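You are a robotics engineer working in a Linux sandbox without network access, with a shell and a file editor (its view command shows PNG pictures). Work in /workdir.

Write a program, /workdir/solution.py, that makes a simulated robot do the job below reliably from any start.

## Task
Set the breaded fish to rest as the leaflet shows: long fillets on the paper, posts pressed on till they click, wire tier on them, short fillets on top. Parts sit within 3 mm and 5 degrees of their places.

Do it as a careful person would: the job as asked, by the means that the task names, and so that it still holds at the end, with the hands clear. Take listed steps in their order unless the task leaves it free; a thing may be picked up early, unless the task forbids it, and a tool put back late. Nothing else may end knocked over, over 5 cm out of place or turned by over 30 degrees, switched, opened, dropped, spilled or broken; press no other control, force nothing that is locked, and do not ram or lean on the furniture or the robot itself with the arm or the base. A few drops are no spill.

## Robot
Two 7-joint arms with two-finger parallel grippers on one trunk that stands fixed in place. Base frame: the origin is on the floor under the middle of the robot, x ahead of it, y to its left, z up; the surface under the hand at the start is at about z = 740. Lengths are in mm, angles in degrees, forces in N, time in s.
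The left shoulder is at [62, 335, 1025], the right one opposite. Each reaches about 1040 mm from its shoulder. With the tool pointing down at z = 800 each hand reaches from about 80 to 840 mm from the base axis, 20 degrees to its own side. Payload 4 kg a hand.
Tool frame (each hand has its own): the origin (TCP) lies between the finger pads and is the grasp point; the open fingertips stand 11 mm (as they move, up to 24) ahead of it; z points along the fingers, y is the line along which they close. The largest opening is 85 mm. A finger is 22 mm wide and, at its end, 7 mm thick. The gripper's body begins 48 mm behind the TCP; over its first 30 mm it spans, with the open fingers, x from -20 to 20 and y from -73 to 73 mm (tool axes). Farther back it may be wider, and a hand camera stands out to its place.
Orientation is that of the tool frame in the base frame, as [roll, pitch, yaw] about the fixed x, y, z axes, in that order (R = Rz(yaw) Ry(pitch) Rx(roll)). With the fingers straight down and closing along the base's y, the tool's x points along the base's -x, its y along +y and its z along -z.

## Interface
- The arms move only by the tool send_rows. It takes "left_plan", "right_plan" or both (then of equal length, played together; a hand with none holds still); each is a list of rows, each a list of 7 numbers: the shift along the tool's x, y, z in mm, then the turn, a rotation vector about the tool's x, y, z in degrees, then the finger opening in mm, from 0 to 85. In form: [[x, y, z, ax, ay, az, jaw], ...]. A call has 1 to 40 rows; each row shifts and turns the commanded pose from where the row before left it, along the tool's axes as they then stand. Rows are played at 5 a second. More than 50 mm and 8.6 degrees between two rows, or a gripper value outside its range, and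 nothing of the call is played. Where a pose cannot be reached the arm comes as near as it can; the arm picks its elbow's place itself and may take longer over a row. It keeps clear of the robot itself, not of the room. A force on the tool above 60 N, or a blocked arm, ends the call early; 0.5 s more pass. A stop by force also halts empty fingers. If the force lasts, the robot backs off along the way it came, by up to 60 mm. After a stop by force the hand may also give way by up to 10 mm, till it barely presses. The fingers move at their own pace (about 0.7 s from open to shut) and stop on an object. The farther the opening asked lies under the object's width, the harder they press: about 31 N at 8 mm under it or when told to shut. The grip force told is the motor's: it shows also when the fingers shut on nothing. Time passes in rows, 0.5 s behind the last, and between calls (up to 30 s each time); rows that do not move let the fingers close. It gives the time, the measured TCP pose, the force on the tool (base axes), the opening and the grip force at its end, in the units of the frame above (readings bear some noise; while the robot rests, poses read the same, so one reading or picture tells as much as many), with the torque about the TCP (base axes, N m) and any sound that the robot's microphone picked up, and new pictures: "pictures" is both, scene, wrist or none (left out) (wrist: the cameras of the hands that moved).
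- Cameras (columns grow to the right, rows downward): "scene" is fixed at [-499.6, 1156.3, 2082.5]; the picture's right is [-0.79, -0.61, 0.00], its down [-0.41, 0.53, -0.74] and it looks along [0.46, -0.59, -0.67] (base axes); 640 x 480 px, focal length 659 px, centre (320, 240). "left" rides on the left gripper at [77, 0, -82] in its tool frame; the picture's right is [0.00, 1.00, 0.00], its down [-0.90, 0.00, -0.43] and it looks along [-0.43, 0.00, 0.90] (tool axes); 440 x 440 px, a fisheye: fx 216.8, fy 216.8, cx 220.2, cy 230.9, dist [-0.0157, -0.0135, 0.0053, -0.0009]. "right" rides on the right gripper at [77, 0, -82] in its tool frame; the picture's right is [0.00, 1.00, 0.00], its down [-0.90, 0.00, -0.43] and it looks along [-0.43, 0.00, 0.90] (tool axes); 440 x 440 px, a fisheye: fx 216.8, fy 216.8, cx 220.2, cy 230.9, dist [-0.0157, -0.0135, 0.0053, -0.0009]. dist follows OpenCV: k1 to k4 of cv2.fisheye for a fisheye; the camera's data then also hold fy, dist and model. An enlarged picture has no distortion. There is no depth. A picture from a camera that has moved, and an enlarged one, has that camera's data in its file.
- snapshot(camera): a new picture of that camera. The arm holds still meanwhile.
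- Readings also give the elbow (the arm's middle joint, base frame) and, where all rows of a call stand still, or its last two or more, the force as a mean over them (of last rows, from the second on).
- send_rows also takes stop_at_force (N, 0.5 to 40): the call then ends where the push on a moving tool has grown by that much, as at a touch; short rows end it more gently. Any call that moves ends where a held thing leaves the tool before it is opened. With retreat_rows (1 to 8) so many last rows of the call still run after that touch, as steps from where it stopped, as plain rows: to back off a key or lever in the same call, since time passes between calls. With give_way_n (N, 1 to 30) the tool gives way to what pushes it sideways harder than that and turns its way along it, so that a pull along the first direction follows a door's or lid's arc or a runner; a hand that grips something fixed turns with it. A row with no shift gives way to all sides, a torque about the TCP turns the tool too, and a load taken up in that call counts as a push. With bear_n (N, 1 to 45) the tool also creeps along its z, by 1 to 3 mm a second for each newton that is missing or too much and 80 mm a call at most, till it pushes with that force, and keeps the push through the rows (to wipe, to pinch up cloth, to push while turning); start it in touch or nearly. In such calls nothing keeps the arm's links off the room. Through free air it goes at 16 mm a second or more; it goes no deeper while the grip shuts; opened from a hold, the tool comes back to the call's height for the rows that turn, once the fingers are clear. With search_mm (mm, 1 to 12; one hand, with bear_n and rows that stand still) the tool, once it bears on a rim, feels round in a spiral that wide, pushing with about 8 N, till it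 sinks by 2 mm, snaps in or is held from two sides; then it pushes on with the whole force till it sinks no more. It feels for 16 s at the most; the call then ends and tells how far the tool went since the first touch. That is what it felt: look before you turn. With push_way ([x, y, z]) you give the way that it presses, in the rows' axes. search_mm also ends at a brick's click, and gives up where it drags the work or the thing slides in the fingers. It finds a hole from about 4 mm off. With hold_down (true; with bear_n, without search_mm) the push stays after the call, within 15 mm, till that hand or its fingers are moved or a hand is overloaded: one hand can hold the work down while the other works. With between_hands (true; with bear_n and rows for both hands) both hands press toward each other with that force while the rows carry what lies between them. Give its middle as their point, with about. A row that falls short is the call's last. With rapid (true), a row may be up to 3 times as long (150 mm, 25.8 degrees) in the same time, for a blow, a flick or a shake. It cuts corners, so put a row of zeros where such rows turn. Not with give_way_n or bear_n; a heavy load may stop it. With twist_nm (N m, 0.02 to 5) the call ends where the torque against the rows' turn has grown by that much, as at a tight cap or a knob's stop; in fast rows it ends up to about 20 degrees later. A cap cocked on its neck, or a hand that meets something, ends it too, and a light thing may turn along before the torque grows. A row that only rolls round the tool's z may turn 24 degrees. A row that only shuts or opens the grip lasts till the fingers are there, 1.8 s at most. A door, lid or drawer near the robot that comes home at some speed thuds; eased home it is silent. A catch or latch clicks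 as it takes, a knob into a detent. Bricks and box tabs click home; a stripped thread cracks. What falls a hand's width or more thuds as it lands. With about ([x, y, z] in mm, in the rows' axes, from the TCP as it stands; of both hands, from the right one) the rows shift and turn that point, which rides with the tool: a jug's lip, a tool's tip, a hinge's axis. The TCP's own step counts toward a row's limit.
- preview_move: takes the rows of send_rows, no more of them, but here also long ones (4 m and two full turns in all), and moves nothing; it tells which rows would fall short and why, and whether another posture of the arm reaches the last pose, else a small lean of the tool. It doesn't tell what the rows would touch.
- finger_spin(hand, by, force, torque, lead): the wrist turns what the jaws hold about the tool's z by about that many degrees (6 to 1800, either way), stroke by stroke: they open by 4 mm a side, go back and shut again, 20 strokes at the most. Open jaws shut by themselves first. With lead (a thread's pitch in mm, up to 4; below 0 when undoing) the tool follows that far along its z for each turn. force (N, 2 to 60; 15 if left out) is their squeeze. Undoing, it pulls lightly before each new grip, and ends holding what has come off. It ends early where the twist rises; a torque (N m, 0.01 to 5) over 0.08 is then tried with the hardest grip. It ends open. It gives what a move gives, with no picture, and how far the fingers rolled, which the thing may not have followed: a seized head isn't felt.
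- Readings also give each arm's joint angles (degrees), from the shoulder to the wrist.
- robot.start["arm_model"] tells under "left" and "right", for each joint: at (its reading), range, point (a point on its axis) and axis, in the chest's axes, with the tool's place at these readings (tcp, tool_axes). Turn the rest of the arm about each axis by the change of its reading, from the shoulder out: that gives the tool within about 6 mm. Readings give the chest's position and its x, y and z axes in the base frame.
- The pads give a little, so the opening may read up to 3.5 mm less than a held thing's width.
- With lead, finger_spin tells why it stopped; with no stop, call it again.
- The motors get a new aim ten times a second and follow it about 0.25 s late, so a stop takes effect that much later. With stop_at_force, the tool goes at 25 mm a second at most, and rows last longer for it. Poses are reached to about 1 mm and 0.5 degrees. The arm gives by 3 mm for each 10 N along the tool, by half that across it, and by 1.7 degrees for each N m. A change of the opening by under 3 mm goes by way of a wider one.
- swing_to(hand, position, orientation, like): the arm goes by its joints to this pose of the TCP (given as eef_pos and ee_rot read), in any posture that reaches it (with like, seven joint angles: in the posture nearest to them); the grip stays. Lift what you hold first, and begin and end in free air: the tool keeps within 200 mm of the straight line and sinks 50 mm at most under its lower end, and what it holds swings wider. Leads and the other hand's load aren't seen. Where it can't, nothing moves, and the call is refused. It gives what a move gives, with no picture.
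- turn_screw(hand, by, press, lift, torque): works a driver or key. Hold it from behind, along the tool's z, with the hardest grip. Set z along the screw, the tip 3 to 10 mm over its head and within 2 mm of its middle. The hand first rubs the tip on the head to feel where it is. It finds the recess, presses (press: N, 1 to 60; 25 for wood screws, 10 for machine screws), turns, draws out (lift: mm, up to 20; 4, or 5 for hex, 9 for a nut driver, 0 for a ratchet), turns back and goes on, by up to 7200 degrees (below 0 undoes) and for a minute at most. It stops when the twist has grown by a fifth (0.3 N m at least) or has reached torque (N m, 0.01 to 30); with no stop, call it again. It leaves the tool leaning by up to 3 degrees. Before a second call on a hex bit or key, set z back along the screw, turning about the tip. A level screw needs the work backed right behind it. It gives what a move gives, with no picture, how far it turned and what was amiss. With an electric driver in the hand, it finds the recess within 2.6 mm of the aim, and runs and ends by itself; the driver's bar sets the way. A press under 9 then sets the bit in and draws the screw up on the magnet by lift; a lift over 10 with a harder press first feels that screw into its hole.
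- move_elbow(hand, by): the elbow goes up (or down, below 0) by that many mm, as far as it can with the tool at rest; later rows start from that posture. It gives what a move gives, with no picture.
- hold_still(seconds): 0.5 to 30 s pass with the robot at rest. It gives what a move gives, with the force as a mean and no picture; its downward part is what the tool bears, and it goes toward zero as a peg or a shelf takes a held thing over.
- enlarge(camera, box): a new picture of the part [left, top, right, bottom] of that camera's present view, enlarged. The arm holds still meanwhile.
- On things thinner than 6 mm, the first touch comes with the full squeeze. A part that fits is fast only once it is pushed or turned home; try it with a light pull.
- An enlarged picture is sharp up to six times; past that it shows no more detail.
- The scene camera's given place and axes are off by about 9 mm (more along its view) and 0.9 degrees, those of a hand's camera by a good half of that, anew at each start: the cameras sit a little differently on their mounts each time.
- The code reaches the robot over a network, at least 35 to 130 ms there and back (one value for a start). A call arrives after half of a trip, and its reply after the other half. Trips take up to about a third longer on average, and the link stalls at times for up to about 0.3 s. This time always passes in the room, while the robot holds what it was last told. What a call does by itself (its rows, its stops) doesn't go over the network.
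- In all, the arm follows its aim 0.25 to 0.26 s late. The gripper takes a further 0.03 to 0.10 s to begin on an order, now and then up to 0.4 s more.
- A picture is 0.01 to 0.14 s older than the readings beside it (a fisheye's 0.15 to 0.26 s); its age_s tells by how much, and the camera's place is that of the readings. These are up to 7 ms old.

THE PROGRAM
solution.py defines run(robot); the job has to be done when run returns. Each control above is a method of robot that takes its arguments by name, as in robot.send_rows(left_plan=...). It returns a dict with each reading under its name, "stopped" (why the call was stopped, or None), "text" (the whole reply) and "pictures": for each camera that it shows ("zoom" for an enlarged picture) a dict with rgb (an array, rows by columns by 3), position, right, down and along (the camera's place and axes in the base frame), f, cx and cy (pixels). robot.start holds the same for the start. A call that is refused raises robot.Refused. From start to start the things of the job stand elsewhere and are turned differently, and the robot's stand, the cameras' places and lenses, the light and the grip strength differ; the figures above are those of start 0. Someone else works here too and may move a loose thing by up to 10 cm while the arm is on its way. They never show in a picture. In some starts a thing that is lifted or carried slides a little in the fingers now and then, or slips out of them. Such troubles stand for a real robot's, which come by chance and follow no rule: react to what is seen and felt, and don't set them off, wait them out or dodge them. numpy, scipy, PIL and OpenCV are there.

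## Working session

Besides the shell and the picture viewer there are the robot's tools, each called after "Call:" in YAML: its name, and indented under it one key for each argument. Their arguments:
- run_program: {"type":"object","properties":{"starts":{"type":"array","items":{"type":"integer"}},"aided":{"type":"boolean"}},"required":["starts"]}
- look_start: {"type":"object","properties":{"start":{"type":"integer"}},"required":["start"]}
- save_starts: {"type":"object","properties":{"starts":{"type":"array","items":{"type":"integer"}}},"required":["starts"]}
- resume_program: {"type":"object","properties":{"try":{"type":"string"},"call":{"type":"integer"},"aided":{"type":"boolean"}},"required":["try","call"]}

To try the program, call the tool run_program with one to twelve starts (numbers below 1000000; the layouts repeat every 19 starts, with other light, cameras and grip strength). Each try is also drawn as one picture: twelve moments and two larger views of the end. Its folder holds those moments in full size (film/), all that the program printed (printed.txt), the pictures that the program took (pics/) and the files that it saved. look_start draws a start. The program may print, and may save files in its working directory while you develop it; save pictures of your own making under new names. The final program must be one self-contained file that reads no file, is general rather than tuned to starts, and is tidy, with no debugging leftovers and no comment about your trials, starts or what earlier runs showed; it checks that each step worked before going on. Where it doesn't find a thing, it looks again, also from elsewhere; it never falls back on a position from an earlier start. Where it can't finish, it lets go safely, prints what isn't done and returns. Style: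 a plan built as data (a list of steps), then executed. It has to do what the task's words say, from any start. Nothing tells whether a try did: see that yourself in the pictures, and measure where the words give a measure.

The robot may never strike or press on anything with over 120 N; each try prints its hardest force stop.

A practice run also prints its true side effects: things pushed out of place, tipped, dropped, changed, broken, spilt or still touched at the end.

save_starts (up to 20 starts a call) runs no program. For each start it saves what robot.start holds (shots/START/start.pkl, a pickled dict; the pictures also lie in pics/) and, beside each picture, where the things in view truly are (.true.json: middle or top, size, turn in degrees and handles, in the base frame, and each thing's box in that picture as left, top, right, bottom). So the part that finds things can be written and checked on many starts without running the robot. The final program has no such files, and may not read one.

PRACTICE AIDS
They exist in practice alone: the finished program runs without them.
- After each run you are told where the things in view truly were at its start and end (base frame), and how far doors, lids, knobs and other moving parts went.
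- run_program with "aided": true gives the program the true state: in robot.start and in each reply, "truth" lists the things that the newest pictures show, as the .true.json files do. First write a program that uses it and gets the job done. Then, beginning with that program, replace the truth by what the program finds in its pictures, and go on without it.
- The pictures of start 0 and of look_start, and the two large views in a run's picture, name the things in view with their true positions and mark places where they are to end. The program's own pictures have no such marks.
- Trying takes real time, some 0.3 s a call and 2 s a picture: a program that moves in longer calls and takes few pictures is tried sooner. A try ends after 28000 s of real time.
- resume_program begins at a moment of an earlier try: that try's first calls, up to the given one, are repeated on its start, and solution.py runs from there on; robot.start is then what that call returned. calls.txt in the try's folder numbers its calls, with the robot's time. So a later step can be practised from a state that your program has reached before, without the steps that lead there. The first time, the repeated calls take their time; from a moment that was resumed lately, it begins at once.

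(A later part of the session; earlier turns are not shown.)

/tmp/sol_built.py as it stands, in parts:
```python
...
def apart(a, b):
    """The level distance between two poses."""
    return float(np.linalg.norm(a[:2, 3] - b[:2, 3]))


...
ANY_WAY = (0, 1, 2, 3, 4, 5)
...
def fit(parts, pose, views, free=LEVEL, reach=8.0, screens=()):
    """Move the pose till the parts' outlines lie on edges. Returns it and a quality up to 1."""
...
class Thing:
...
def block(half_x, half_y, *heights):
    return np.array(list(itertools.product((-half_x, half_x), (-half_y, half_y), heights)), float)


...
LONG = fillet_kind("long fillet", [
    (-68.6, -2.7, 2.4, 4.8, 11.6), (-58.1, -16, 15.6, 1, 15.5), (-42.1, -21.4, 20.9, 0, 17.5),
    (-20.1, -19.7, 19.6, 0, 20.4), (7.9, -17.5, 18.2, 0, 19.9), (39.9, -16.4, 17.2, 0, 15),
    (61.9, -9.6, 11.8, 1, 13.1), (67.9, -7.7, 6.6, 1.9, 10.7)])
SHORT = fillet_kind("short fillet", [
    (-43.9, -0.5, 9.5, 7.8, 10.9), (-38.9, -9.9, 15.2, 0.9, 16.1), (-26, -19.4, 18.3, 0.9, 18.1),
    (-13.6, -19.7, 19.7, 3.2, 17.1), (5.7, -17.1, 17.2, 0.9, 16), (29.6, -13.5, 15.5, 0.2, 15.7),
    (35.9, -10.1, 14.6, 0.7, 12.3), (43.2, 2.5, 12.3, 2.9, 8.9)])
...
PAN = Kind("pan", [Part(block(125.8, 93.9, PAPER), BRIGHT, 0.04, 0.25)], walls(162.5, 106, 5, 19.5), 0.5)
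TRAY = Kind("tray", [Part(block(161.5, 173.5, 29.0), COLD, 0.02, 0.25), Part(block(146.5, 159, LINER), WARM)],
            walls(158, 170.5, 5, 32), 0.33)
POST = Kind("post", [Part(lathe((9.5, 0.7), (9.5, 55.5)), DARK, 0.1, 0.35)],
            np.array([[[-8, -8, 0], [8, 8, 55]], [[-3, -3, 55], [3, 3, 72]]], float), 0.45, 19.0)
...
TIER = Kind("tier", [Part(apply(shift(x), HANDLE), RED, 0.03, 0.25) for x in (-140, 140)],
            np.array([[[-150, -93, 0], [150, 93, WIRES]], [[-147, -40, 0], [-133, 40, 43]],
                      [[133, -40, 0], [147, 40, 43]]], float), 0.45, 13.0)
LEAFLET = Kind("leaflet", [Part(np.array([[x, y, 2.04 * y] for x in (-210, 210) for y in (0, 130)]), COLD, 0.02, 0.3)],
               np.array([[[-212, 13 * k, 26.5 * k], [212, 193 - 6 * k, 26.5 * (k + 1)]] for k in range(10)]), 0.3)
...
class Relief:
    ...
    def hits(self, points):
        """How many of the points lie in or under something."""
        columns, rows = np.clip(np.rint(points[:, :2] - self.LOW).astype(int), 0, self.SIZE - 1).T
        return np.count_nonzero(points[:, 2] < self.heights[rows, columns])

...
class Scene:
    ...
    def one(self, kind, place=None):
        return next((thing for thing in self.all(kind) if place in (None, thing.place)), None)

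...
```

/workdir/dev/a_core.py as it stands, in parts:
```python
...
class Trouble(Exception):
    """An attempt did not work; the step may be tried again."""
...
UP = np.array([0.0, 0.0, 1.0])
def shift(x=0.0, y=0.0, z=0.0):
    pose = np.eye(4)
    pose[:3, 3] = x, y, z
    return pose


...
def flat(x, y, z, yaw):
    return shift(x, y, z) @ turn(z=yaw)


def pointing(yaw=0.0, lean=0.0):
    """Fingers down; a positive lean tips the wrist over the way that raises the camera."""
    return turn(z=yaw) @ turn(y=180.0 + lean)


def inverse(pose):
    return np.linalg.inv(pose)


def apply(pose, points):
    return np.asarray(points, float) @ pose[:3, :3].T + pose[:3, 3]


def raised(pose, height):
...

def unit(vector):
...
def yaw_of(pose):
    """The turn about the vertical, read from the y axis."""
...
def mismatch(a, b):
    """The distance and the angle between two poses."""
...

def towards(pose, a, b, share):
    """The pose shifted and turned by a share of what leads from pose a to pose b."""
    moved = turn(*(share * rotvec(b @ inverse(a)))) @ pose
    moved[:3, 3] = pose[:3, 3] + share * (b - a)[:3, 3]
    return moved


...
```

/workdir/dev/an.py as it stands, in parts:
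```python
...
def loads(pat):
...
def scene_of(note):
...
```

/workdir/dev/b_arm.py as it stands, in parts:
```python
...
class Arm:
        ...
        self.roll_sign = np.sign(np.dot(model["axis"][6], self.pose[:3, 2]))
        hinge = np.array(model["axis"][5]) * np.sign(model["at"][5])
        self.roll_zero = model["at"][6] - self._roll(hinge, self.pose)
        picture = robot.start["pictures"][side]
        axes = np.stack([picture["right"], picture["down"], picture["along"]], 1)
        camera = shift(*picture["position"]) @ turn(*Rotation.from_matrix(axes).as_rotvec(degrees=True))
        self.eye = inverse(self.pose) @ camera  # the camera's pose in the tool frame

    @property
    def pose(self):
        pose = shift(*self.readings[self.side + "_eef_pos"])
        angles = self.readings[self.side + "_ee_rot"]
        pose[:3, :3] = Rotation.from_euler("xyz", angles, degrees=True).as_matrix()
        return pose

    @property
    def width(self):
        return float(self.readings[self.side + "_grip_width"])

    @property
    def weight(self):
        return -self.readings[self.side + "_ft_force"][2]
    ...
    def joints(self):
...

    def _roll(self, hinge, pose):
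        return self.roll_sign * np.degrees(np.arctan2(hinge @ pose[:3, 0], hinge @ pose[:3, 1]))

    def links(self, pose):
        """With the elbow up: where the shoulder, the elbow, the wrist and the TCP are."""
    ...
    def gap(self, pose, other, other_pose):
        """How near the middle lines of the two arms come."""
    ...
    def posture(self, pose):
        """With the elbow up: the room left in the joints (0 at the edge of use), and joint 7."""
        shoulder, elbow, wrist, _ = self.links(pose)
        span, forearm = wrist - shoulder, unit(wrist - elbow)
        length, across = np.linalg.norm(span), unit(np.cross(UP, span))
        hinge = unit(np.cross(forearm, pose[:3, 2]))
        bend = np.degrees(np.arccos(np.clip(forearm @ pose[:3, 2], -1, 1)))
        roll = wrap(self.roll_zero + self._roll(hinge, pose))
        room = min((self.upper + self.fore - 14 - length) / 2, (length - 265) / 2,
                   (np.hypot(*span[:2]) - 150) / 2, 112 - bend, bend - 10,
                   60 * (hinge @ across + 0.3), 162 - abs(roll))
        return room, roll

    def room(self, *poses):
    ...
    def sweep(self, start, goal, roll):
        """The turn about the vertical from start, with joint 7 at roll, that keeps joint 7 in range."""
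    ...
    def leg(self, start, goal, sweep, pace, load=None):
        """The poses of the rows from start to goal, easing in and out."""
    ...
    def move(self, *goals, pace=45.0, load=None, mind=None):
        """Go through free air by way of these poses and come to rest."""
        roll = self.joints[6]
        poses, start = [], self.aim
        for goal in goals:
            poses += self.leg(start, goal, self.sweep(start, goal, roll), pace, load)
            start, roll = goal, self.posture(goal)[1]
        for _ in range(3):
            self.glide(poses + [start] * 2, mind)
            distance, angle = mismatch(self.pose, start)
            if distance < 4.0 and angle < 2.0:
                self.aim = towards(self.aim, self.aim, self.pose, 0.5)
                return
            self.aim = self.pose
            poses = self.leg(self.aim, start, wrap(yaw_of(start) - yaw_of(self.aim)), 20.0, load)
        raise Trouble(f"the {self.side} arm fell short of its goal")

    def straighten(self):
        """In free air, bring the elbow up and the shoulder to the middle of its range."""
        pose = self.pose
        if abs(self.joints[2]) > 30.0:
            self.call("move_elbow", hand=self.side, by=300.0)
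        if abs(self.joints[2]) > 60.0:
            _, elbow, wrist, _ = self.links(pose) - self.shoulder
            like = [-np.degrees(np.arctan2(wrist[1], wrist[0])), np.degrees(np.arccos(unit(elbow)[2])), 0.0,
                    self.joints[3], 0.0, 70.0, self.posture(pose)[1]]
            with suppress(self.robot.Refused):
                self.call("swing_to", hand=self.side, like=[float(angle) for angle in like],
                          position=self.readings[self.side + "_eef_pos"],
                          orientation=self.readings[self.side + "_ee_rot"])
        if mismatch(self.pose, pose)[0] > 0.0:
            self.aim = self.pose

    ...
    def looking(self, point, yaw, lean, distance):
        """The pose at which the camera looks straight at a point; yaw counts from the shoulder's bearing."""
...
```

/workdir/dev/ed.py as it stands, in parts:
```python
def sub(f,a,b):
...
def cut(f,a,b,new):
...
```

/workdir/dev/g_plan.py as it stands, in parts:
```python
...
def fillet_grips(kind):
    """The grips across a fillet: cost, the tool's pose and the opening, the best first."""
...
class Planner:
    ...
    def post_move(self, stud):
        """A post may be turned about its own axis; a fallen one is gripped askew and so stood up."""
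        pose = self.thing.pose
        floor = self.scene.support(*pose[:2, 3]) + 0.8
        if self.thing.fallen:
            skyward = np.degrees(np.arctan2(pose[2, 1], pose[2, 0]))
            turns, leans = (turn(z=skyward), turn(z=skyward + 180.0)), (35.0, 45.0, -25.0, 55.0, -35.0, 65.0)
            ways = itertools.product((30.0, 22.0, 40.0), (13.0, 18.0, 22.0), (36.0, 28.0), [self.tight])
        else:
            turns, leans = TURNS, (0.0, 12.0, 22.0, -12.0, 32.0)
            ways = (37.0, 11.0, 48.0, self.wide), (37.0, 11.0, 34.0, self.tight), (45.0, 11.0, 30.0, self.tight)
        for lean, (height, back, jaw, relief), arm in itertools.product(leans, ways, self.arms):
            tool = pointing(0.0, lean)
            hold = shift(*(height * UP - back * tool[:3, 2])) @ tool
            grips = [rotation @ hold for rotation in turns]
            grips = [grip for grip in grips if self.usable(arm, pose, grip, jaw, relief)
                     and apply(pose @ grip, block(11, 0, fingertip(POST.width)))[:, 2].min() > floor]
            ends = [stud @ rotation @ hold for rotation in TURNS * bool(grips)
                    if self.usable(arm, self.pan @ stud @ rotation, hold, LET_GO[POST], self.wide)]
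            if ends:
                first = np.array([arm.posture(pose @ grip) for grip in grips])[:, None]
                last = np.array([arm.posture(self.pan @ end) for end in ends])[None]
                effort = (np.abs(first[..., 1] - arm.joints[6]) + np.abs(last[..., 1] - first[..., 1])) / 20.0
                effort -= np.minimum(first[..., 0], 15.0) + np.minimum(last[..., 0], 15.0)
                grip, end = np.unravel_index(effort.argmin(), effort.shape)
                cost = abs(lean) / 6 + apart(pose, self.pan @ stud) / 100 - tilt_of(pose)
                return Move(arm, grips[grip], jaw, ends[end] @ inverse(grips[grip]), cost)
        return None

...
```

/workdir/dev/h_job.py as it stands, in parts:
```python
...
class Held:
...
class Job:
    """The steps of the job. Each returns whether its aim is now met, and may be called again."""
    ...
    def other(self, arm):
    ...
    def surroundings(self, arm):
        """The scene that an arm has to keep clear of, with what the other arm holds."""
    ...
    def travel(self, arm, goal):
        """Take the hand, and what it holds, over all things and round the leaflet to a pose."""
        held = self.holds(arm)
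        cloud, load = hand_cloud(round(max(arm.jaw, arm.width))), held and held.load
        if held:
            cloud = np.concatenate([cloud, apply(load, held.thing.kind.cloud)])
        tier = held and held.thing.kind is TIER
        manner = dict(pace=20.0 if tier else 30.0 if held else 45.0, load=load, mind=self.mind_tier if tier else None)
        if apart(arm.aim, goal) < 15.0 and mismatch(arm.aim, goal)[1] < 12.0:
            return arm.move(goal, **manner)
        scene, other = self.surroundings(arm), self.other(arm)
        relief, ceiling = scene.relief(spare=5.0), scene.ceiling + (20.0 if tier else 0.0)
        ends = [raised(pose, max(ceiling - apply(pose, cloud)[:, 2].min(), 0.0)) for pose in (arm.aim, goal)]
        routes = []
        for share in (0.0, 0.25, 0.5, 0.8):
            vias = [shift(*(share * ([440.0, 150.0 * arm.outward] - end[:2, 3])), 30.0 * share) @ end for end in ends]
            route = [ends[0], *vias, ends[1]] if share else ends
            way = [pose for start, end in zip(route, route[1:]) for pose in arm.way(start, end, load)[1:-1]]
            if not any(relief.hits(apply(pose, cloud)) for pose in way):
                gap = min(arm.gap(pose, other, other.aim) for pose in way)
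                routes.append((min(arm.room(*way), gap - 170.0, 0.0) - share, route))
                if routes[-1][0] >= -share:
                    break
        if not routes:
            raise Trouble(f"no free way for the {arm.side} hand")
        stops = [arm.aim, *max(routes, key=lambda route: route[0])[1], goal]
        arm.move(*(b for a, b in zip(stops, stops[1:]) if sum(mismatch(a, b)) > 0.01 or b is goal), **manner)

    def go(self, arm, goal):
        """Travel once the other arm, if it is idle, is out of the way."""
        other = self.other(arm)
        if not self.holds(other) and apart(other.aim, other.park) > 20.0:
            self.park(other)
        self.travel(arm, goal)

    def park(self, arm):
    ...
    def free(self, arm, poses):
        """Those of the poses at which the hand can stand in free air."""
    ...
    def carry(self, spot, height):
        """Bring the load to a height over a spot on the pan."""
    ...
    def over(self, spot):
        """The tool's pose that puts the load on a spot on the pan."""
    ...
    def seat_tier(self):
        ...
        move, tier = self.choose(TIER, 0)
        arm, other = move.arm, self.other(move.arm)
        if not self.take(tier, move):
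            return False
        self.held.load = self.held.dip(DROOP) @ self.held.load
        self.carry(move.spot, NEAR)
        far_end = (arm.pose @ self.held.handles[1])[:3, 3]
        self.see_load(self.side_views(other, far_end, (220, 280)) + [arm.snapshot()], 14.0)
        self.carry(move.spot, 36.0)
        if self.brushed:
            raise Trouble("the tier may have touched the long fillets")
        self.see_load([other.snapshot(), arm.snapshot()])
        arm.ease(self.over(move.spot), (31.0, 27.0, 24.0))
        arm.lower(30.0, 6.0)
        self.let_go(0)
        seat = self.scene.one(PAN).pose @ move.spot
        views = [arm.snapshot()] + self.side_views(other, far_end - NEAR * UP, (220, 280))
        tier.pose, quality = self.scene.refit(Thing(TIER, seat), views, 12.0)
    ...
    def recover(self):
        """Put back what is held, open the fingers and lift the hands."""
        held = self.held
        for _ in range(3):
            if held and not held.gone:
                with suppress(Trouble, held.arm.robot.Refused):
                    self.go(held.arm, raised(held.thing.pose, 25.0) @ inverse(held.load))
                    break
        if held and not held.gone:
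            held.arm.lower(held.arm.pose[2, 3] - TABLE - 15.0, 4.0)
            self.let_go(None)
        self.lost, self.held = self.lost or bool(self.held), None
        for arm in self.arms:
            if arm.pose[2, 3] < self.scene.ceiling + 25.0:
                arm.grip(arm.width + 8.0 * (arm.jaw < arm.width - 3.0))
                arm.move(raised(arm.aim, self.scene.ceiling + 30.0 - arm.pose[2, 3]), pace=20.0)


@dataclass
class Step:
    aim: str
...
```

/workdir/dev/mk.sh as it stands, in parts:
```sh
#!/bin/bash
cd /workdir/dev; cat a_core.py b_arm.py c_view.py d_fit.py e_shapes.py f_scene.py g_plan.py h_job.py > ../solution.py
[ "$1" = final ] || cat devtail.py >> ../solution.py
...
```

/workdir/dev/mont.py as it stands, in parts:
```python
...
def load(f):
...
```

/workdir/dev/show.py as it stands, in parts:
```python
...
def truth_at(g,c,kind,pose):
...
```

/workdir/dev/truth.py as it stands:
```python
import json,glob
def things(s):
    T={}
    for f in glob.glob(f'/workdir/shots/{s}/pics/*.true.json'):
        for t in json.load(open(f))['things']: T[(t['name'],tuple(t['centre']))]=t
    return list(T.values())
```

View /workdir/runs/022_start91/film.png

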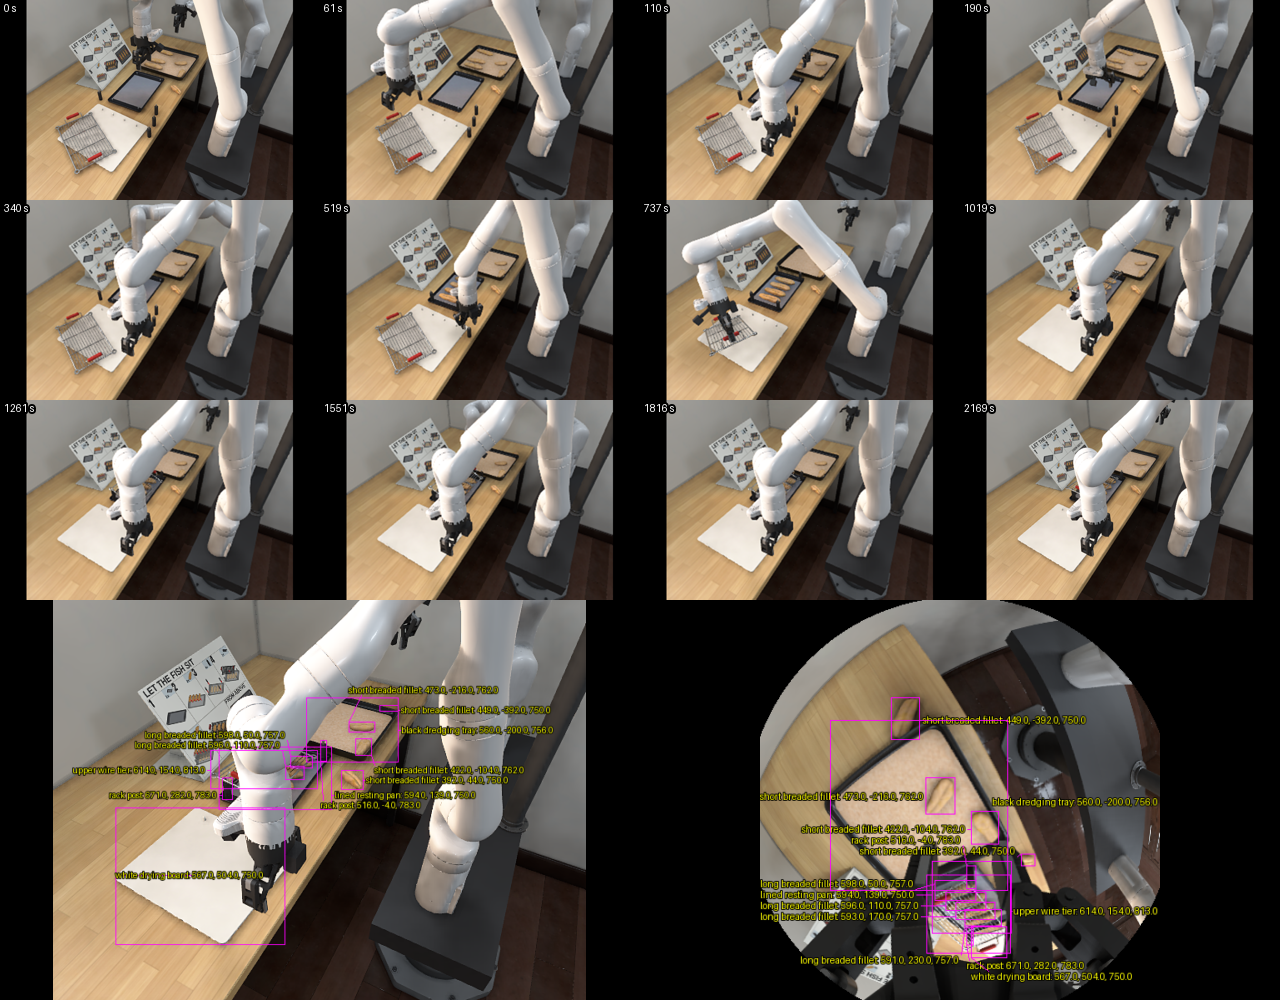

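```bash
cd /workdir/dev; grep -n "def seat_tier" -A36 solution_018.py; grep -n "def go" -A8 solution_018.py; export OMP_NUM_THREADS=1 OPENBLAS_NUM_THREADS=1; for s in 230 231 234 221 241; do echo == $s; timeout 500 python3 -u show.py 022_start$s notes 280 700 | grep 'tier' | cut -c1-200; done
```

```text
1521:    def seat_tier(self):
1522-        """One hand carries the tier by a handle while the other one watches its far end."""
1523-        move, tier = self.choose(TIER, 0)
1524-        arm, other = move.arm, self.other(move.arm)
1525-        if not self.take(tier, move):
1526-            return False
1527-        near, far = (np.array([side * np.sign(move.grip[0, 3]) * 140.0, 0.0, 36.0]) for side in (1, -1))
1528-        self.held.load = self.held.load @ shift(*near) @ turn(y=DROOP * np.sign(far[0])) @ shift(*-near)
1529-        self.carry(move.spot, NEAR)
1530-        views = self.side_views(other, apply(arm.pose @ self.held.load, far), (220, 280))
1531-        self.see_load(views + [arm.snapshot()], 14.0)
1532-        arm.move(raised(self.over(move.spot), 36.0), pace=10.0)
1533-        self.see_load([other.snapshot(), arm.snapshot()])
1534-        arm.ease(self.over(move.spot), (31.0, 27.0, 24.0))
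1535-        arm.lower(30.0, 6.0)
1536-        self.let_go(0)
1537-        seat = self.scene.one(PAN).pose @ move.spot
1538-        tier.pose, quality = self.scene.refit(Thing(TIER, seat), [other.snapshot(), arm.snapshot()], 12.0)
1539-        if quality < TIER.sure:
1540-            raise self.give_up(tier)
1541-        distance, angle = mismatch(tier.pose, seat)
1542-        if distance > 3.5 or angle > 1.5:
1543-            return False
1544-        tier.pose = flat(*tier.pose[:2, 3], seat[2, 3], yaw_of(tier.pose))
1545-        return True
1546-
1547-    # -- ending and recovering
1548-
1549-    def hands_clear(self):
1550-        self.go(self.arms[0], OVERLOOK)
1551-        return True
1552-
1553-    def recover(self):
1554-        """Put back what is held, open the fingers and lift the hands."""
1555-        held = self.held
1556-        if held and held.arm.width > held.thing.kind.width - 7.0:
1557-            origin = held.thing.pose
1190:    def go(self, arm, goal):
1191-        """Travel once the other arm, if it is idle, is out of the way."""
1192-        other = self.other(arm)
1193-        if not self.holds(other) and apart(other.aim, other.park) > 20.0:
1194-            self.park(other)
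1195-        self.travel(arm, goal)
1196-
1197-    def park(self, arm):
1198-        self.travel(arm, arm.park)
== 230
403  choose tier at [486. 516. 748.] left jaw 40.0 lean 0 cost -8.0 
407  watch tier moved [ 0.  -0.2 -0. ] 0.0 err [-0.  -0.4  0.1] -179.6 q 0.78
409  watch tier moved [ 0.3 -0.5  0. ] 0.1 err [ 0.2 -0.8  0.1] -179.5 q 0.85 0.80
453  see_load tier load [  1.3 138.4  46.2] err [-0.1  0.3  0.6] -180.0 tilt 1/1 q 0.74
457 t912 seat_tier [] -> raised Trouble('the tier may have touched the long fillets')
495  seat_tier [] -> False
495  choose tier at [487. 516. 745.] left jaw 40.0 lean 0 cost -8.0 
500  watch tier moved [ 1.5 -0.   0. ] 0.2 err [ 0.2 -1.1 -2.3] 179.7 q 0.75
502  watch tier moved [ 0.  -0.2  0. ] 0.2 err [ 0.2 -1.3 -2.3] 179.9 q 0.85 0.81
532  see_load tier load [  0.3 138.5  40.7] err [0.  0.2 0.1] 179.6 tilt 1/1 q 0.74
539  see_load tier load [ -2.6 138.   41.8] err [-0.4 -2.8 -0.5] 178.8 q 0.89
552  seat_tier [] -> True
== 231
347  choose tier at [496. 446. 748.] left jaw 40.0 lean 0 cost -5.9 
351  watch tier moved [-0.5  0.   0. ] -0.0 err [-0.4 -0.   0. ] 179.7 q 0.76
353  watch tier moved [ 0.4  0.4 -0. ] -0.1 err [-0.   0.4  0. ] 179.6 q 0.88 0.81
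398  see_load tier load [ -0.4 139.4  40.7] err [0.1 0.1 0.8] 179.6 tilt 2/2 q 0.75
402 t806 seat_tier [] -> raised Trouble('the tier may have touched the long fillets')
468  seat_tier [] -> False
499  seat_tier [] -> False
499  choose tier at [496. 446. 754.] left jaw 40.0 lean 0 cost -5.9 
505  watch tier moved [-0.3 -1.2 -0. ] -0.3 err [-0.1 -0.8  6.2] 179.5 q 0.62
507  watch tier moved [-0.2 -1.5  0. ] 0.3 err [-0.3 -2.3  6.2] 179.8 q 0.85 0.81
537  see_load tier load [ -0.1 139.3  36.7] err [ 0.1  0.6 -0.2] -179.9 tilt 2/2 q 0.76
543  see_load tier load [ -8.7 137.6  37. ] err [ 1.4  9.1 -0.6] 175.9 q 0.88
555  seat_tier [] -> False
555  choose tier at [570.  60. 818.] right jaw 40.0 lean 0 cost -9.8 
558  watch tier moved [-0.1 -0.   0. ] -0.1 err [ 0.5  0.6 -0. ] 179.8 tilt 1/0 q 0.78
560  watch tier moved [-0.3  0.6  0. ] 0.2 err [ 0.1  1.2 -0. ] 180.0 tilt 1/0 q 0.85 0.82
579  see_load tier load [  -0.1 -139.5   39.8] err [ 0.2  0.7 -1.2] 179.4 tilt 2/2 q 0.76
584  see_load tier load [   0.2 -140.8   31.9] err [0.4 0.6 7.4] -179.7 tilt 1/3 q 0.87
599  seat_tier [] -> True
== 234
289  choose tier at [544. 594. 747.] left jaw 40.0 lean 0 cost -9.0 
291  watch tier moved [ 0.2 -0.2  0. ] 0.0 err [-0.2  0.1 -0. ] 0.3 q 0.77
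293  watch tier moved [ 0.1 -0.3  0. ] 0.2 err [-0.1 -0.2 -0. ] 0.5 q 0.85 0.79
334  see_load tier load [ -0.8 137.   53. ] err [-0.3  0.1  0.1] -0.4 tilt 3/2 q 0.75
339 t692 seat_tier [] -> raised Trouble('the tier may have touched the long fillets')
405  seat_tier [] -> False
436  seat_tier [] -> False
436  choose tier at [544. 595. 744.] left jaw 40.0 lean 0 cost -9.0 
442  watch tier moved [ 2. -0. -0.] 0.6 err [ 0.5 -1.8 -3.5] -0.1 q 0.74
444  watch tier moved [-0.2  1.2  0. ] 0.7 err [ 0.3 -0.6 -3.5] 0.6 q 0.85 0.79
473  see_load tier load [  0.5 138.5  40.5] err [-0.2  0.   0.5] 0.1 tilt 1/1 q 0.77
480  see_load tier load [ -1.2 139.3  37. ] err [ 0.4 -1.1  4. ] -1.1 tilt 0/1 q 0.86
493  seat_tier [] -> True
== 221
285  choose tier at [463. 557. 748.] left jaw 40.0 lean 0 cost -6.9 
299  watch tier moved [-0.   0.2 -0. ] 0.0 err [-0.3  0.5  0.2] 179.9 q 0.79
301  watch tier moved [-0.   0.6  0. ] 0.2 err [-0.4  1.1  0.2] -180.0 q 0.87 0.81
348  see_load tier load [  -1.2 -138.4   46.6] err [-0.7 -1.5 -1.2] -179.5 tilt 6/2 q 0.71
351 t724 seat_tier [] -> raised Trouble('the tier may have touched the long fillets')
397  seat_tier [] -> False
397  choose tier at [464. 558. 750.] left jaw 40.0 lean 0 cost -6.9 
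402  watch tier moved [ 1.   2.3 -0. ] 0.1 err [0.5 0.2 2.9] -179.8 q 0.77
404  watch tier moved [ 0.1 -0.9  0. ] -0.3 err [ 0.6 -0.7  2.9] 179.9 q 0.86 0.81
441  see_load tier load [  0.  139.1  39.4] err [-0.1  0.2 -1.2] -179.6 tilt 2/2 q 0.72
447  see_load tier load [  2.3 141.1  33.7] err [1.3 2.3 5.2] -179.4 tilt 0/2 q 0.88
459  seat_tier [] -> True
== 241
312  choose tier at [578. 554. 748.] left jaw 40.0 lean 0 cost -8.3 
318  watch tier moved [0.2 0.7 0. ] -0.1 err [-0.6  0.3  0.5] 0.1 q 0.77
320  watch tier moved [0.1 0.  0. ] -0.1 err [-0.5  0.3  0.5] -0.1 q 0.88 0.79
369  see_load tier load [   0.9 -139.2   45.8] err [-0.1 -0.9  0.4] 0.3 tilt 1/1 q 0.76
379 t718 seat_tier [] -> raised Trouble('the tier may have touched the long fillets')
413  seat_tier [] -> False
413  choose tier at [580. 552. 748.] left jaw 40.0 lean 0 cost -8.3 
415  watch tier moved [-0.2  0.7  0. ] 0.1 err [-0.7  0.4  0.7] 0.0 q 0.77
417  watch tier moved [ 0.4 -0.3  0. ] -0.2 err [-0.4  0.1  0.7] -0.2 q 0.87 0.79
425 t791 seat_tier [] -> raised Trouble('the left arm was stopped: stopped in row 2 (left hand): the held thing left the tool; the commanded pose is now the measured one')
461  choose tier at [584. 549. 748.] left jaw 40.0 lean 0 cost -8.3 
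465  watch tier moved [-0.3 -0.1  0. ] 0.0 err [0.3 0.1 0.5] -0.3 q 0.77
467  watch tier moved [ 0.2 -0.   0. ] -0.0 err [0.5 0.1 0.5] -0.3 q 0.87 0.81
506  see_load tier load [   1.2 -139.    40.2] err [-0.1 -0.3  0.4] 0.2 tilt 2/2 q 0.77
518  see_load tier load [   3.3 -140.    36.1] err [ 0.  -2.   4.7] -0.6 tilt 0/2 q 0.89
533  seat_tier [] -> True
```

```bash
cd /workdir/dev; rm -rf /tmp/dev_bak_022; cp -r /workdir/dev /tmp/dev_bak_022; cat ed.py; cat off.py; cat t_plan.py; cat t_ik.py
```

```text
def sub(f,a,b):
    s=open(f).read(); assert s.count(a)==1,(f,a,s.count(a)); open(f,'w').write(s.replace(a,b))
def cut(f,a,b,new):
    s=open(f).read(); i=s.index(a); j=s.index(b,i) if b else len(s); open(f,'w').write(s[:i]+new+s[j:])
"""offline harness"""
import pickle,glob,sys,types,numpy as np,cv2
sys.path.insert(0,'/workdir/dev')
from mont import mont
def build(*mods):
    m=types.ModuleType('sol'); sys.modules['sol']=m
    src=''.join(open(f'/workdir/dev/{x}.py').read() for x in mods)
    open('/tmp/sol_built.py','w').write(src)
    exec(compile(src,'/tmp/sol_built.py','exec'),m.__dict__); return m
def unpack(p): return {**p,'rgb':cv2.imdecode(np.frombuffer(p['rgb'],np.uint8),1)}
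class Log:
    def __init__(s,S,run):
        s.name=run.split('/')[-1]; s.L=pickle.load(open(f'/workdir/runs/{s.name}/log.pkl','rb'))
        st=dict(s.L[0][2]); st['pictures']={c:unpack(p) for c,p in st['pictures'].items()}
        s.robot=types.SimpleNamespace(start=st); rd=dict(st)
        s.arms={k:S.Arm(s.robot,k,rd) for k in ('left','right')}
        s.views=[]; s.truth={}
        s.n=int(s.name.split('start')[1])
        for i,(n,k,r,tag) in enumerate(s.L[1:]):
            rd.update({a:b for a,b in r.items() if a!='pictures'})
            for c,p in r['pictures'].items():
                side=k.get('camera',c)
                if side=='scene' or c=='zoom': continue
                v=S.View(unpack(p),s.arms[side]); v.tag=tag; v.truth=r.get('truth'); v.call=i+1; v.zoom=c=='zoom'; s.views.append(v)
        from truth import things
        s.things=things(s.n%19)
    def tagged(s,tag,side=None): return [v for v in s.views if v.tag==tag and side in (None,v.arm.side)]
    def true(s,name): return [t for t in s.things if name in t['name']]
def logs(S,pat='00[78]*'):
    for f in sorted(glob.glob(f'/workdir/runs/{pat}/log.pkl')):
        if '008_start20' in f or '008_start29' in f: continue
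        yield Log(S,f.split('/')[-2])
def calibrated(g):
    C=pickle.load(open('/workdir/dev/mounts.pkl','rb'))
    for s,a in g.arms.items(): a.eye=a.eye@C[g.name,s]
    return g
import sys,time; sys.path.insert(0,'/workdir/dev')
from off import *
from truth import things
S=build('a_core','b_arm','c_view','d_fit','e_shapes','f_scene','g_plan'); globals().update({k:v for k,v in S.__dict__.items() if not k.startswith('_')})
LEAF={0:(710,122,-80),2:(752,2,-99),3:(755,-14,-99),6:(760,134,-81),7:(811,25,-93),12:(691,223,-93),13:(759,105,-93),16:(698,107,-86),5:(712,-29,-77),17:(795,30,-95)}
def world(s):
    st=pickle.load(open(f'/workdir/shots/{s}/start.pkl','rb')); rb=types.SimpleNamespace(start=st); rd=dict(st)
    arms=[Arm(rb,k,rd) for k in ('right','left')]; sc=Scene()
    for t in things(s):
        k=next((k for n,k in (('long',LONG),('short',SHORT),('pan',PAN),('tray',TRAY),('post',POST),('tier',TIER)) if n in t['name']),None)
        if k is None: continue
        P=flat(*t['centre'][:2],t['foot_top_z'][0],t['yaw'])
        if k is POST: P=shift(*P[:3,3]) if t['tilt']<5 else shift(*t['centre'])@turn(z=-90)@turn(y=68)@shift(z=-36)
        sc.things.append(Thing(k,P))
    p=sc.one(PAN).pose; L=LEAF.get(s,(apply(p,block(162,106,0))[:,0].max()+85,p[1,3]-50,-90)); sc.things.append(Thing(LEAFLET,flat(L[0],L[1],740,L[2])))
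    return sc,arms
def lean(m): return round(tilt_of(m.grip@turn(y=180)))
if __name__=='__main__':
  for s in range(19):
    sc,arms=world(s); pan=sc.one(PAN).pose; out=[]; t0=time.time()
    for kind in (LONG,POST,TIER,SHORT):
        for n in range(len(sc.all(kind))):
            w=''
            for _ in range(4):
                c=[t for t in sc.all(kind) if t.place==n] or [t for t in sc.all(kind) if t.place is None]
                ms=[(m,t) for t in c for m in [Planner(sc,arms,t).best(n)] if m]
                if not ms and kind in (LONG,SHORT): ms=[(m,t) for t in c for m in [Planner(sc,arms,t).drag()] if m]
                if not ms: w+='NONE'; c[0].place=n; break
                m,th=min(ms,key=lambda o:o[0].cost); th.place=n
                if m.jaw==0: w+=f'D{((pan@m.spot)[:2,3]-th.pose[:2,3]).round().astype(int).tolist()}'; th.pose=pan@m.spot; continue
                w+=m.arm.side[0]+(str(lean(m)) if lean(m) else '')+('' if m.jaw in(58,48,40) else f'j{m.jaw:.0f}')+(f'a{m.grip[1,3]:.0f}' if kind in (LONG,SHORT) and abs(m.grip[1,3])>8 else '')
                if kind is TIER: w+=f' swing {m.arm.sweep(th.pose@m.grip,pan@m.spot@m.grip,m.arm.posture(th.pose@m.grip)[1]):.0f}'
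                th.pose=pan@m.spot
                if m.final: break
            out.append(w)
        out.append('|')
    print(s,*out,round(time.time()-t0))
from show import *
from scipy.optimize import minimize
def chain(model,q):
    T=np.eye(4); P=[];A=[]
    for p,a,d in zip(model['point'],model['axis'],q-np.array(model['at'])):
        P.append(apply(T,p)); A.append(T[:3,:3]@a); T=T@shift(*p)@turn(*(np.array(a)*d))@shift(*-np.array(p))
    tool=shift(*model['tcp']); tool[:3,:3]=np.array(model['tool_axes']).T
    return np.array(P),np.array(A),T@tool
def sim(model,q,rows,w,pull=0):
    q=np.array(q,float); P,A,T=chain(model,q); aim=T
    for row in rows:
        aim=aim@shift(*row[:3])@turn(*row[3:6])
        for _ in range(2):
            J=np.r_[np.cross(A,T[:3,3]-P).T/1000,A.T]; e=np.r_[(aim-T)[:3,3]/1000,np.radians(rotvec(aim@inverse(T)))]
            Jw=J*w; q=q+np.degrees(Jw.T@np.linalg.solve(Jw@J.T+1e-4*np.eye(6),e)); P,A,T=chain(model,q)
    return q,P[3]
D=[]
for g in loads('014*'):
    st=g.L[0][2]
    for side in ('left','right'):
        for i,(n,k,r,t) in enumerate(g.L):
            if len(k.get(side+'_plan',[]))>12 and not r['stopped']:
                j=[x[2] for x in g.L[:i] if side+'_joint angles' in x[2]][-1]
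                D.append((st['arm_model'][side],j[side+'_joint angles'],k[side+'_plan'],np.array(r[side+'_joint angles']),np.array(r[side+'_elbow'])-st['chest position'],side,g.name,i))
D=D[::4]; print(len(D))
for w in (np.ones(7),np.array([1,1,1,1,2,2,2.]),np.array([1,1,1,1,.5,.5,.5])):
    E=[(sim(m,q,rows,w)[1]-e)*[1,1 if s=='left' else -1,1] for m,q,rows,q1,e,s,*_ in D]; n=np.linalg.norm(E,axis=1); print(w,np.percentile(n,[50,75,90,97,100]).round(),np.mean(E,0))
for m,q,rows,q1,e,s,*x in D[:25]:
    qq,ee=sim(m,q,rows,np.ones(7)); print(s,len(rows),np.round(q),q1.round(),(qq-q1).round(),(ee-e).round())
```

```bash
cd /workdir/dev; export OMP_NUM_THREADS=1 OPENBLAS_NUM_THREADS=1; python3 - <<'E'
from ed import *
cut('h_job.py','        scene, other = self.surroundings(arm), self.other(arm)\n        relief, ceiling','    def go(self','''        scene, other = self.surroundings(arm), self.other(arm)
        relief, ceiling = scene.relief(spare=5.0), scene.ceiling + (20.0 if tier else 0.0)

        def lifted(pose):
            return raised(pose, max(ceiling - apply(pose, cloud)[:, 2].min(), 0.0))

        ends = [lifted(arm.aim), lifted(goal)]
        upright = ends if tier else [lifted(shift(*end[:3, 3]) @ pointing(yaw_of(end))) for end in ends]
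        routes = []
        for share, (extra, middles) in itertools.product((0.0, 0.25, 0.5, 0.8), ((0.0, ends), (0.1, upright))):
            vias = [shift(*(share * ([440.0, 150.0 * arm.outward] - pose[:2, 3])), 30.0 * share) @ pose
                    for pose in middles]
            route = [ends[0], *vias, ends[1]]
            way = [pose for start, end in legs(route) for pose in arm.way(start, end, load)[1:]][:-1]
            if not any(relief.hits(apply(pose, cloud)) for pose in way):
                pinch = min([0.0] + [min(arm.room(pose), arm.gap(pose, other, other.aim) - 170.0) for pose in way])
                routes.append((pinch - share - extra, route))
                if pinch == 0.0:
                    break
        if not routes:
            raise Trouble(f"no free way for the {arm.side} hand")
        stops = [arm.aim, *max(routes, key=lambda route: route[0])[1], goal]
        arm.move(*(end for _, end in legs(stops)), **manner)

''')
sub('a_core.py','def towards(pose','''def legs(route):
    """The stretches between those poses of a route that differ."""
    return [(start, end) for start, end in zip(route, route[1:]) if sum(mismatch(start, end)) > 0.01]


def towards(pose''')
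sub('b_arm.py','112 - bend, bend - 10,','112 - bend, bend - 20,')
sub('b_arm.py','''        roll = self.joints[6]
        poses, start = [], self.aim
''','''        poses, start, roll = [], self.aim, self.posture(self.aim)[1]
        roll += 360.0 * np.trunc((self.joints[6] - roll) / 270.0)
''')
sub('h_job.py','''        self.carry(move.spot, 36.0)
''','''        self.travel(arm, raised(self.over(move.spot), 36.0))
''')
sub('g_plan.py','''            skyward = np.degrees(np.arctan2(pose[2, 1], pose[2, 0]))
''','''            floor = max(floor, apply(pose, 27.5 * UP)[2] - 9.5)
            skyward = np.degrees(np.arctan2(pose[2, 1], pose[2, 0]))
''')
E
cat > t_route.py <<'E'
import sys,time; sys.path.insert(0,sys.argv[1]); 
import types,pickle,itertools,numpy as np
sys.path.append('/workdir/dev')
src=''.join(open(f'{sys.argv[1]}/{x}.py').read() for x in 'a_core b_arm c_view d_fit e_shapes f_scene g_plan h_job'.split())
S=types.ModuleType('sol'); sys.modules['sol']=S; exec(compile(src,'sol','exec'),S.__dict__); globals().update({k:v for k,v in S.__dict__.items() if not k.startswith('_')})
from truth import things
LEAF={0:(710,122,-80),2:(752,2,-99),3:(755,-14,-99),6:(760,134,-81),7:(811,25,-93),12:(691,223,-93),13:(759,105,-93),16:(698,107,-86),5:(712,-29,-77),17:(795,30,-95)}
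def world(s):
    st=pickle.load(open(f'/workdir/shots/{s}/start.pkl','rb')); rb=types.SimpleNamespace(start=st); j=Job(rb); sc=j.scene
    for t in things(s):
        k=next((k for n,k in (('long',LONG),('short',SHORT),('pan',PAN),('tray',TRAY),('post',POST),('tier',TIER)) if n in t['name']),None)
        if k is None: continue
        P=flat(*t['centre'][:2],t['foot_top_z'][0],t['yaw'])
        if k is POST: P=shift(*P[:3,3])
        sc.things.append(Thing(k,P))
    p=sc.one(PAN).pose; L=LEAF.get(s,(apply(p,block(162,106,0))[:,0].max()+85,p[1,3]-50,-90)); sc.things.append(Thing(LEAFLET,flat(L[0],L[1],740,L[2])))
    for a in j.arms: a.aim=a.park
    return j
def wrist(a,pose):
    s,e,w,_=a.links(pose); f=unit(w-e); bend=np.degrees(np.arccos(f@pose[:3,2])); ac=unit(np.cross(UP,w-s)); h=unit(np.cross(f,pose[:3,2]))
    return bend,np.degrees(np.arccos(np.clip(h@ac,-1,1))),abs(a.posture(pose)[1]),a.room(pose)
rng=np.random.default_rng(1); R=[]; t0=time.time()
for s in range(19):
    j=world(s)
    for arm in j.arms:
        for b in j.arms: b.aim=b.park
        j.held=None; pt=j.scene.one(PAN).pose[:3,3]
        for hold in (0,1):
            j.held=Held(arm,Thing(LONG,np.eye(4)),inverse(fillet_grips(LONG)[0][1])) if hold else None
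            P=j.free(arm,[arm.looking(pt,*l) for l in itertools.product(range(0,360,30),(-15,10,35,55),(280,340))])
            for _ in range(int(sys.argv[2])):
                a,b=rng.choice(len(P),2,replace=False); arm.aim=P[a]; got=[]
                def mv(*goals,pace=0,load=None,mind=None):
                    st=arm.aim
                    for g in goals: got.extend(arm.leg(st,g,arm.sweep(st,g,arm.posture(st)[1]),pace,load)); st=g
                arm.move=mv
                try: j.travel(arm,P[b])
                except Trouble as e: print(s,e); continue
                W=np.array([wrist(arm,p) for p in got]); R.append((hold,W[:,0].min(),W[:,1].max(),W[:,2].max(),W[:,3].min(),len(got)))
R=np.array(R); print(len(R),round(time.time()-t0))
for h in (0,1):
    r=R[R[:,0]==h]; print('hold',h,'bend',np.percentile(r[:,1],[0,1,5,20]).round(),'j5',np.percentile(r[:,2],[80,95,99,100]).round(),'j7',np.percentile(r[:,3],[95,99,100]).round(),'room',np.percentile(r[:,4],[0,1,5,20]).round(),'rows',r[:,5].mean().round())
E
timeout 250 python3 -u t_route.py /tmp/dev_bak_022 8 & timeout 250 python3 -u t_route.py /workdir/dev 8 > /tmp/new.txt; wait; cat /tmp/new.txt
```

```text
608 83
hold 0 bend [ 5.  9. 20. 35.] j5 [ 59.  94. 170. 179.] j7 [152. 156. 162.] room [-42. -40.   3.   9.] rows 28.0
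hold 1 bend [ 1.  2.  9. 23.] j5 [ 55.  95. 175. 180.] j7 [154. 177. 180.] room [-42. -42.  -5.   6.] rows 25.0
608 82
hold 0 bend [20. 22. 28. 39.] j5 [ 57.  94. 104. 105.] j7 [152. 155. 156.] room [-0.  2.  4.  9.] rows 26.0
hold 1 bend [18. 20. 23. 34.] j5 [57. 92. 95. 96.] j7 [153. 157. 159.] room [-2.  0.  2.  9.] rows 24.0
```

```bash
cd /workdir/dev; cat > /workdir/solution.py <<'E'
import numpy as np
def run(robot):
    r=robot.start
    def show(r): print(r['right_eef_pos'],r['right_ee_rot'],np.round(r['right_joint angles']),r.get('stopped'),r.get('time'))
    show(r)
    r=robot.send_rows(right_plan=[[0,0,-30,0,0,0,85]]*3+[[0,0,0,0,0,0,85]]*2); show(r)
    for pos,rot,like in ((r['right_eef_pos'],r['right_ee_rot'],[15,45,0,63,0,70,-20]),([385,-470,940],[180,0,0],[-20,15,0,110,0,55,-25])):
        try:
            r=robot.swing_to(hand='right',position=pos,orientation=rot,like=like); show(r); print(r['text'][:600])
        except robot.Refused as e: print('refused',e)
E
```

```text
(no output)
```

Call:
resume_program:
  try: "022_start242"
  call: 211

```text
start 242: the program ran to its end; ended at 477 s after 3 calls; force stops 0; side effects: none; picture: runs/023_start242/film.png
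truly, at the start (base frame, mm): lined resting pan middle [563.0, 126.0, 750.0], turned -180.0 degrees; upper wire tier middle [660.0, 478.0, 769.0], turned 174.0 degrees; long breaded fillet middle [661.0, -176.0, 762.0], turned 83.0 degrees; long breaded fillet middle [668.0, -266.0, 762.0], turned 88.0 degrees; long breaded fillet middle [667.0, -83.0, 750.0], turned -68.0 degrees; long breaded fillet middle [668.0, -402.0, 762.0], turned 93.0 degrees; short breaded fillet middle [529.0, -198.0, 762.0], turned -87.0 degrees; short breaded fillet middle [418.0, -387.0, 750.0], turned 4.0 degrees; short breaded fillet middle [526.0, -300.0, 762.0], turned 130.0 degrees; short breaded fillet middle [587.0, -489.0, 750.0], turned -123.0 degrees; rack post middle [651.0, 284.0, 784.0], turned -19.0 degrees; rack post middle [432.0, 268.0, 776.0], turned -143.0 degrees; rack post middle [760.0, -4.0, 776.0], turned 125.0 degrees; rack post middle [426.0, 348.0, 776.0], turned 23.0 degrees; black dredging tray middle [610.0, -300.0, 756.0], turned -90.0 degrees; white drying board middle [627.0, 399.0, 750.0], turned -89.0 degrees
truly, at the end (base frame, mm): lined resting pan middle [563.0, 126.0, 750.0], turned -180.0 degrees; upper wire tier middle [660.0, 478.0, 769.0], turned 174.0 degrees; long breaded fillet middle [650.0, -195.0, 762.0], turned 81.0 degrees; long breaded fillet middle [533.0, 125.0, 757.0], turned -179.0 degrees; long breaded fillet middle [652.0, 126.0, 757.0], turned -180.0 degrees; long breaded fillet middle [593.0, 127.0, 757.0], turned -180.0 degrees; short breaded fillet middle [529.0, -198.0, 762.0], turned -87.0 degrees; short breaded fillet middle [418.0, -387.0, 750.0], turned 4.0 degrees; short breaded fillet middle [526.0, -300.0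, 762.0], turned 130.0 degrees; short breaded fillet middle [587.0, -489.0, 750.0], turned -123.0 degrees; rack post middle [651.0, 284.0, 784.0], turned -19.0 degrees; rack post middle [432.0, 268.0, 776.0], turned -143.0 degrees; rack post middle [760.0, -4.0, 776.0], turned 125.0 degrees; rack post middle [426.0, 348.0, 776.0], turned 23.0 degrees; black dredging tray middle [610.0, -300.0, 756.0], turned -90.0 degrees; white drying board middle [627.0, 399.0, 750.0], turned -89.0 degrees
[653.8, -195.3, 872.5] [-179.8, 0.0, -9.9] [  -6.   56.  -44.   62. -144.  -74.  136.] None 459.1
[654.2, -195.5, 962.8] [-179.8, -0.1, -9.9] [  -4.   52.  -45.   53. -147.  -86.  140.] None 460.7
[654.0, -195.9, 962.6] [180.0, 0.0, -10.0] [ 13.  45.   2.  54.  -1.  81. -22.] None 473.2
time: 473.2
left_eef_pos: [310.7, 590.9, 942.4]
left_ee_rot: [-180.0, 0.2, 0.0]
left_ft_force: [0.7, 0.2, -0.9]
left_wrist_torque: [0.04, -0.01, 0.02]
left_grip_width: 84.8
left_finger_force: 0.0
left_joint angles: [-39.1, 14.4, 8.8, 110.7, -2.5, 55.2, 49.0]
left_elbow: [136.0, 402.0, 1432.4]
right_eef_pos: [654.0, -195.9, 962.6]
right_ee_rot: [180.0, 0.0, -10.0]
right_ft_force: [0.4, 0.1, 0.1]
right_wrist_torque: [0.0, -0.02, 0.0]
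right_grip_width: 85.0
right_finger_force: 0.0
right_joint angles: [13.4, 45.1, 1.8, 53.9, -1.3, 80.9, -21.8]
right_elbow: [349.5, -264.2, 1323.4]
chest position: [
[384.9, -469.5, 940.2] [-180.0, -0.3, 0.0] [-48.  16. -30. 112.   9.  54.  13.] None 476.6
time: 476.6
left_eef_pos: [310.8, 590.8, 942.4]
left_ee_rot: [-180.0, 0.2, 0.0]
left_ft_force: [1.2, 0.0, -0.2]
left_wrist_torque: [0.03, 0.0, 0.05]
left_grip_width: 84.8
left_finger_force: 0.1
left_joint angles: [-39.1, 14.4, 8.8, 110.7, -2.5, 55.2, 49.0]
left_elbow: [136.0, 402.0, 1432.4]
right_eef_pos: [384.9, -469.5, 940.2]
right_ee_rot: [-180.0, -0.3, 0.0]
right_ft_force: [0.0, 0.0, 0.0]
right_wrist_torque: [0.0, -0.03, -0.03]
right_grip_width: 85.0
right_finger_force: 0.1
right_joint angles: [-47.6, 15.9, -29.7, 111.7, 9.4, 54.4, 13.4]
right_elbow: [131.0, -415.8, 1429.8]
chest position:
```

```bash
cd /workdir/dev; export OMP_NUM_THREADS=1 OPENBLAS_NUM_THREADS=1; python3 - <<'E'
from ed import *
sub('b_arm.py','''        if abs(self.joints[2]) > 60.0:
''','''        if abs(self.joints[2]) > 60.0 or self.flipped:
''')
sub('b_arm.py','''        """In free air, bring the elbow up and the shoulder to the middle of its range."""''','''        """In free air, bring the elbow up, and the shoulder and the wrist to the middle of their ranges."""''')
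sub('b_arm.py','''    def _roll(self''','''    @property
    def flipped(self):
        """Whether the wrist is bent the other way than planned."""
        return self.joints[5] < 0.0

    def _roll(self''')
sub('h_job.py','''                arm.move(raised(arm.aim, self.scene.ceiling + 30.0 - arm.pose[2, 3]), pace=20.0)
''','''                arm.move(raised(arm.aim, self.scene.ceiling + 30.0 - arm.pose[2, 3]), pace=20.0)
            if arm.flipped:
                arm.move(raised(arm.aim, 80.0))
                arm.straighten()
''')
E
python3 - <<'E'
import pickle,glob
for f in sorted(glob.glob('/workdir/shots/*/start.pkl')):
    s=pickle.load(open(f,'rb')); print(f.split('/')[-2],[round(x) for x in s['left_joint angles']],[round(x) for x in s['right_joint angles']])
E
cat > t_roll.py <<'E'
from show import *
for g in loads(sys.argv[1]):
    F=[m for m in g.notes if m['name']=='fits'][0]['out']
    for n in g.notes:
        if n['name']=='see_load' and n['held'] and 'tier' in n['held'][1]:
            views=[g.by[v[1]] for v in n['args'][0]]; side,_,load=n['held']; c=n['calls'][1]
            tool=[v for v in views if v.arm.side==side][-1].tool; P=tool@load; sc=scene_of(n)
            if min(apart(v.tool,P) for v in views if v.arm.side!=side)>450: continue
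            Q,q=fit(TIER.parts,P,views,ANY_WAY,8.0,sc.screens)
            rp=lambda P: np.degrees(np.arcsin([P[2,1],P[2,0]])).round(1)
            print(g.name,c,len(views),'old',rp(P),truth_at(g,c,TIER,P),'| new',rp(Q),truth_at(g,c,TIER,Q),round(q,2))
E
timeout 550 python3 -u t_roll.py '0[12][7902]*'
```

```text
0 [21, 37, -21, 49, 12, 96, 143] [29, 28, 57, 80, -24, 84, -154]
1 [-17, 23, -43, 82, 15, 81, 154] [-7, 34, -45, 81, 24, 75, 141]
10 [38, 17, -5, 88, 2, 75, 136] [17, 26, 50, 90, -20, 74, -144]
11 [18, 22, -22, 75, 8, 84, 141] [50, 24, 79, 93, -23, 83, -149]
12 [16, 22, -23, 76, 8, 84, 141] [-41, 34, -82, 87, 34, 88, 140]
13 [-12, 33, -51, 80, 25, 79, 140] [2, 21, -38, 83, 13, 80, 140]
14 [15, 22, -24, 76, 8, 84, 142] [-43, 34, -83, 87, 33, 89, 141]
15 [-4, 23, -29, 79, 11, 80, 155] [-20, 31, -55, 86, 26, 77, 143]
16 [-8, 30, -39, 86, 19, 72, 147] [-8, 18, -44, 87, 13, 80, 143]
17 [7, 21, -31, 82, 11, 80, 141] [28, 33, 52, 83, -26, 77, -155]
18 [-7, 31, -40, 84, 20, 73, 145] [-22, 35, -54, 84, 28, 76, 146]
2 [15, 22, -24, 80, 9, 80, 141] [31, 40, 70, 86, -38, 81, -139]
3 [13, 20, -24, 80, 8, 82, 144] [-33, 33, -70, 89, 31, 80, 140]
4 [-18, 29, -50, 86, 23, 75, 146] [-1, 34, -40, 76, 21, 78, 141]
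5 [-5, 33, -42, 81, 22, 74, 142] [-40, 40, -84, 93, 40, 84, 133]
6 [-4, 16, -37, 86, 10, 81, 146] [-25, 33, -63, 86, 30, 79, 140]
7 [14, 22, -25, 76, 9, 84, 142] [-27, 27, -54, 92, 23, 73, 149]
8 [0, 17, -34, 84, 10, 81, 146] [-13, 31, -51, 80, 24, 80, 143]
9 [-1, 23, -43, 84, 16, 79, 137] [-44, 39, -86, 92, 39, 86, 135]Traceback (most recent call last):
  File "/workdir/dev/t_roll.py", line 3, in <module>
    F=[m for m in g.notes if m['name']=='fits'][0]['out']
      ~~~~~~~~~~~~~~~~~~~~~~~~~~~~~~~~~~~~~~~~~^^^
IndexError: list index out of range
```

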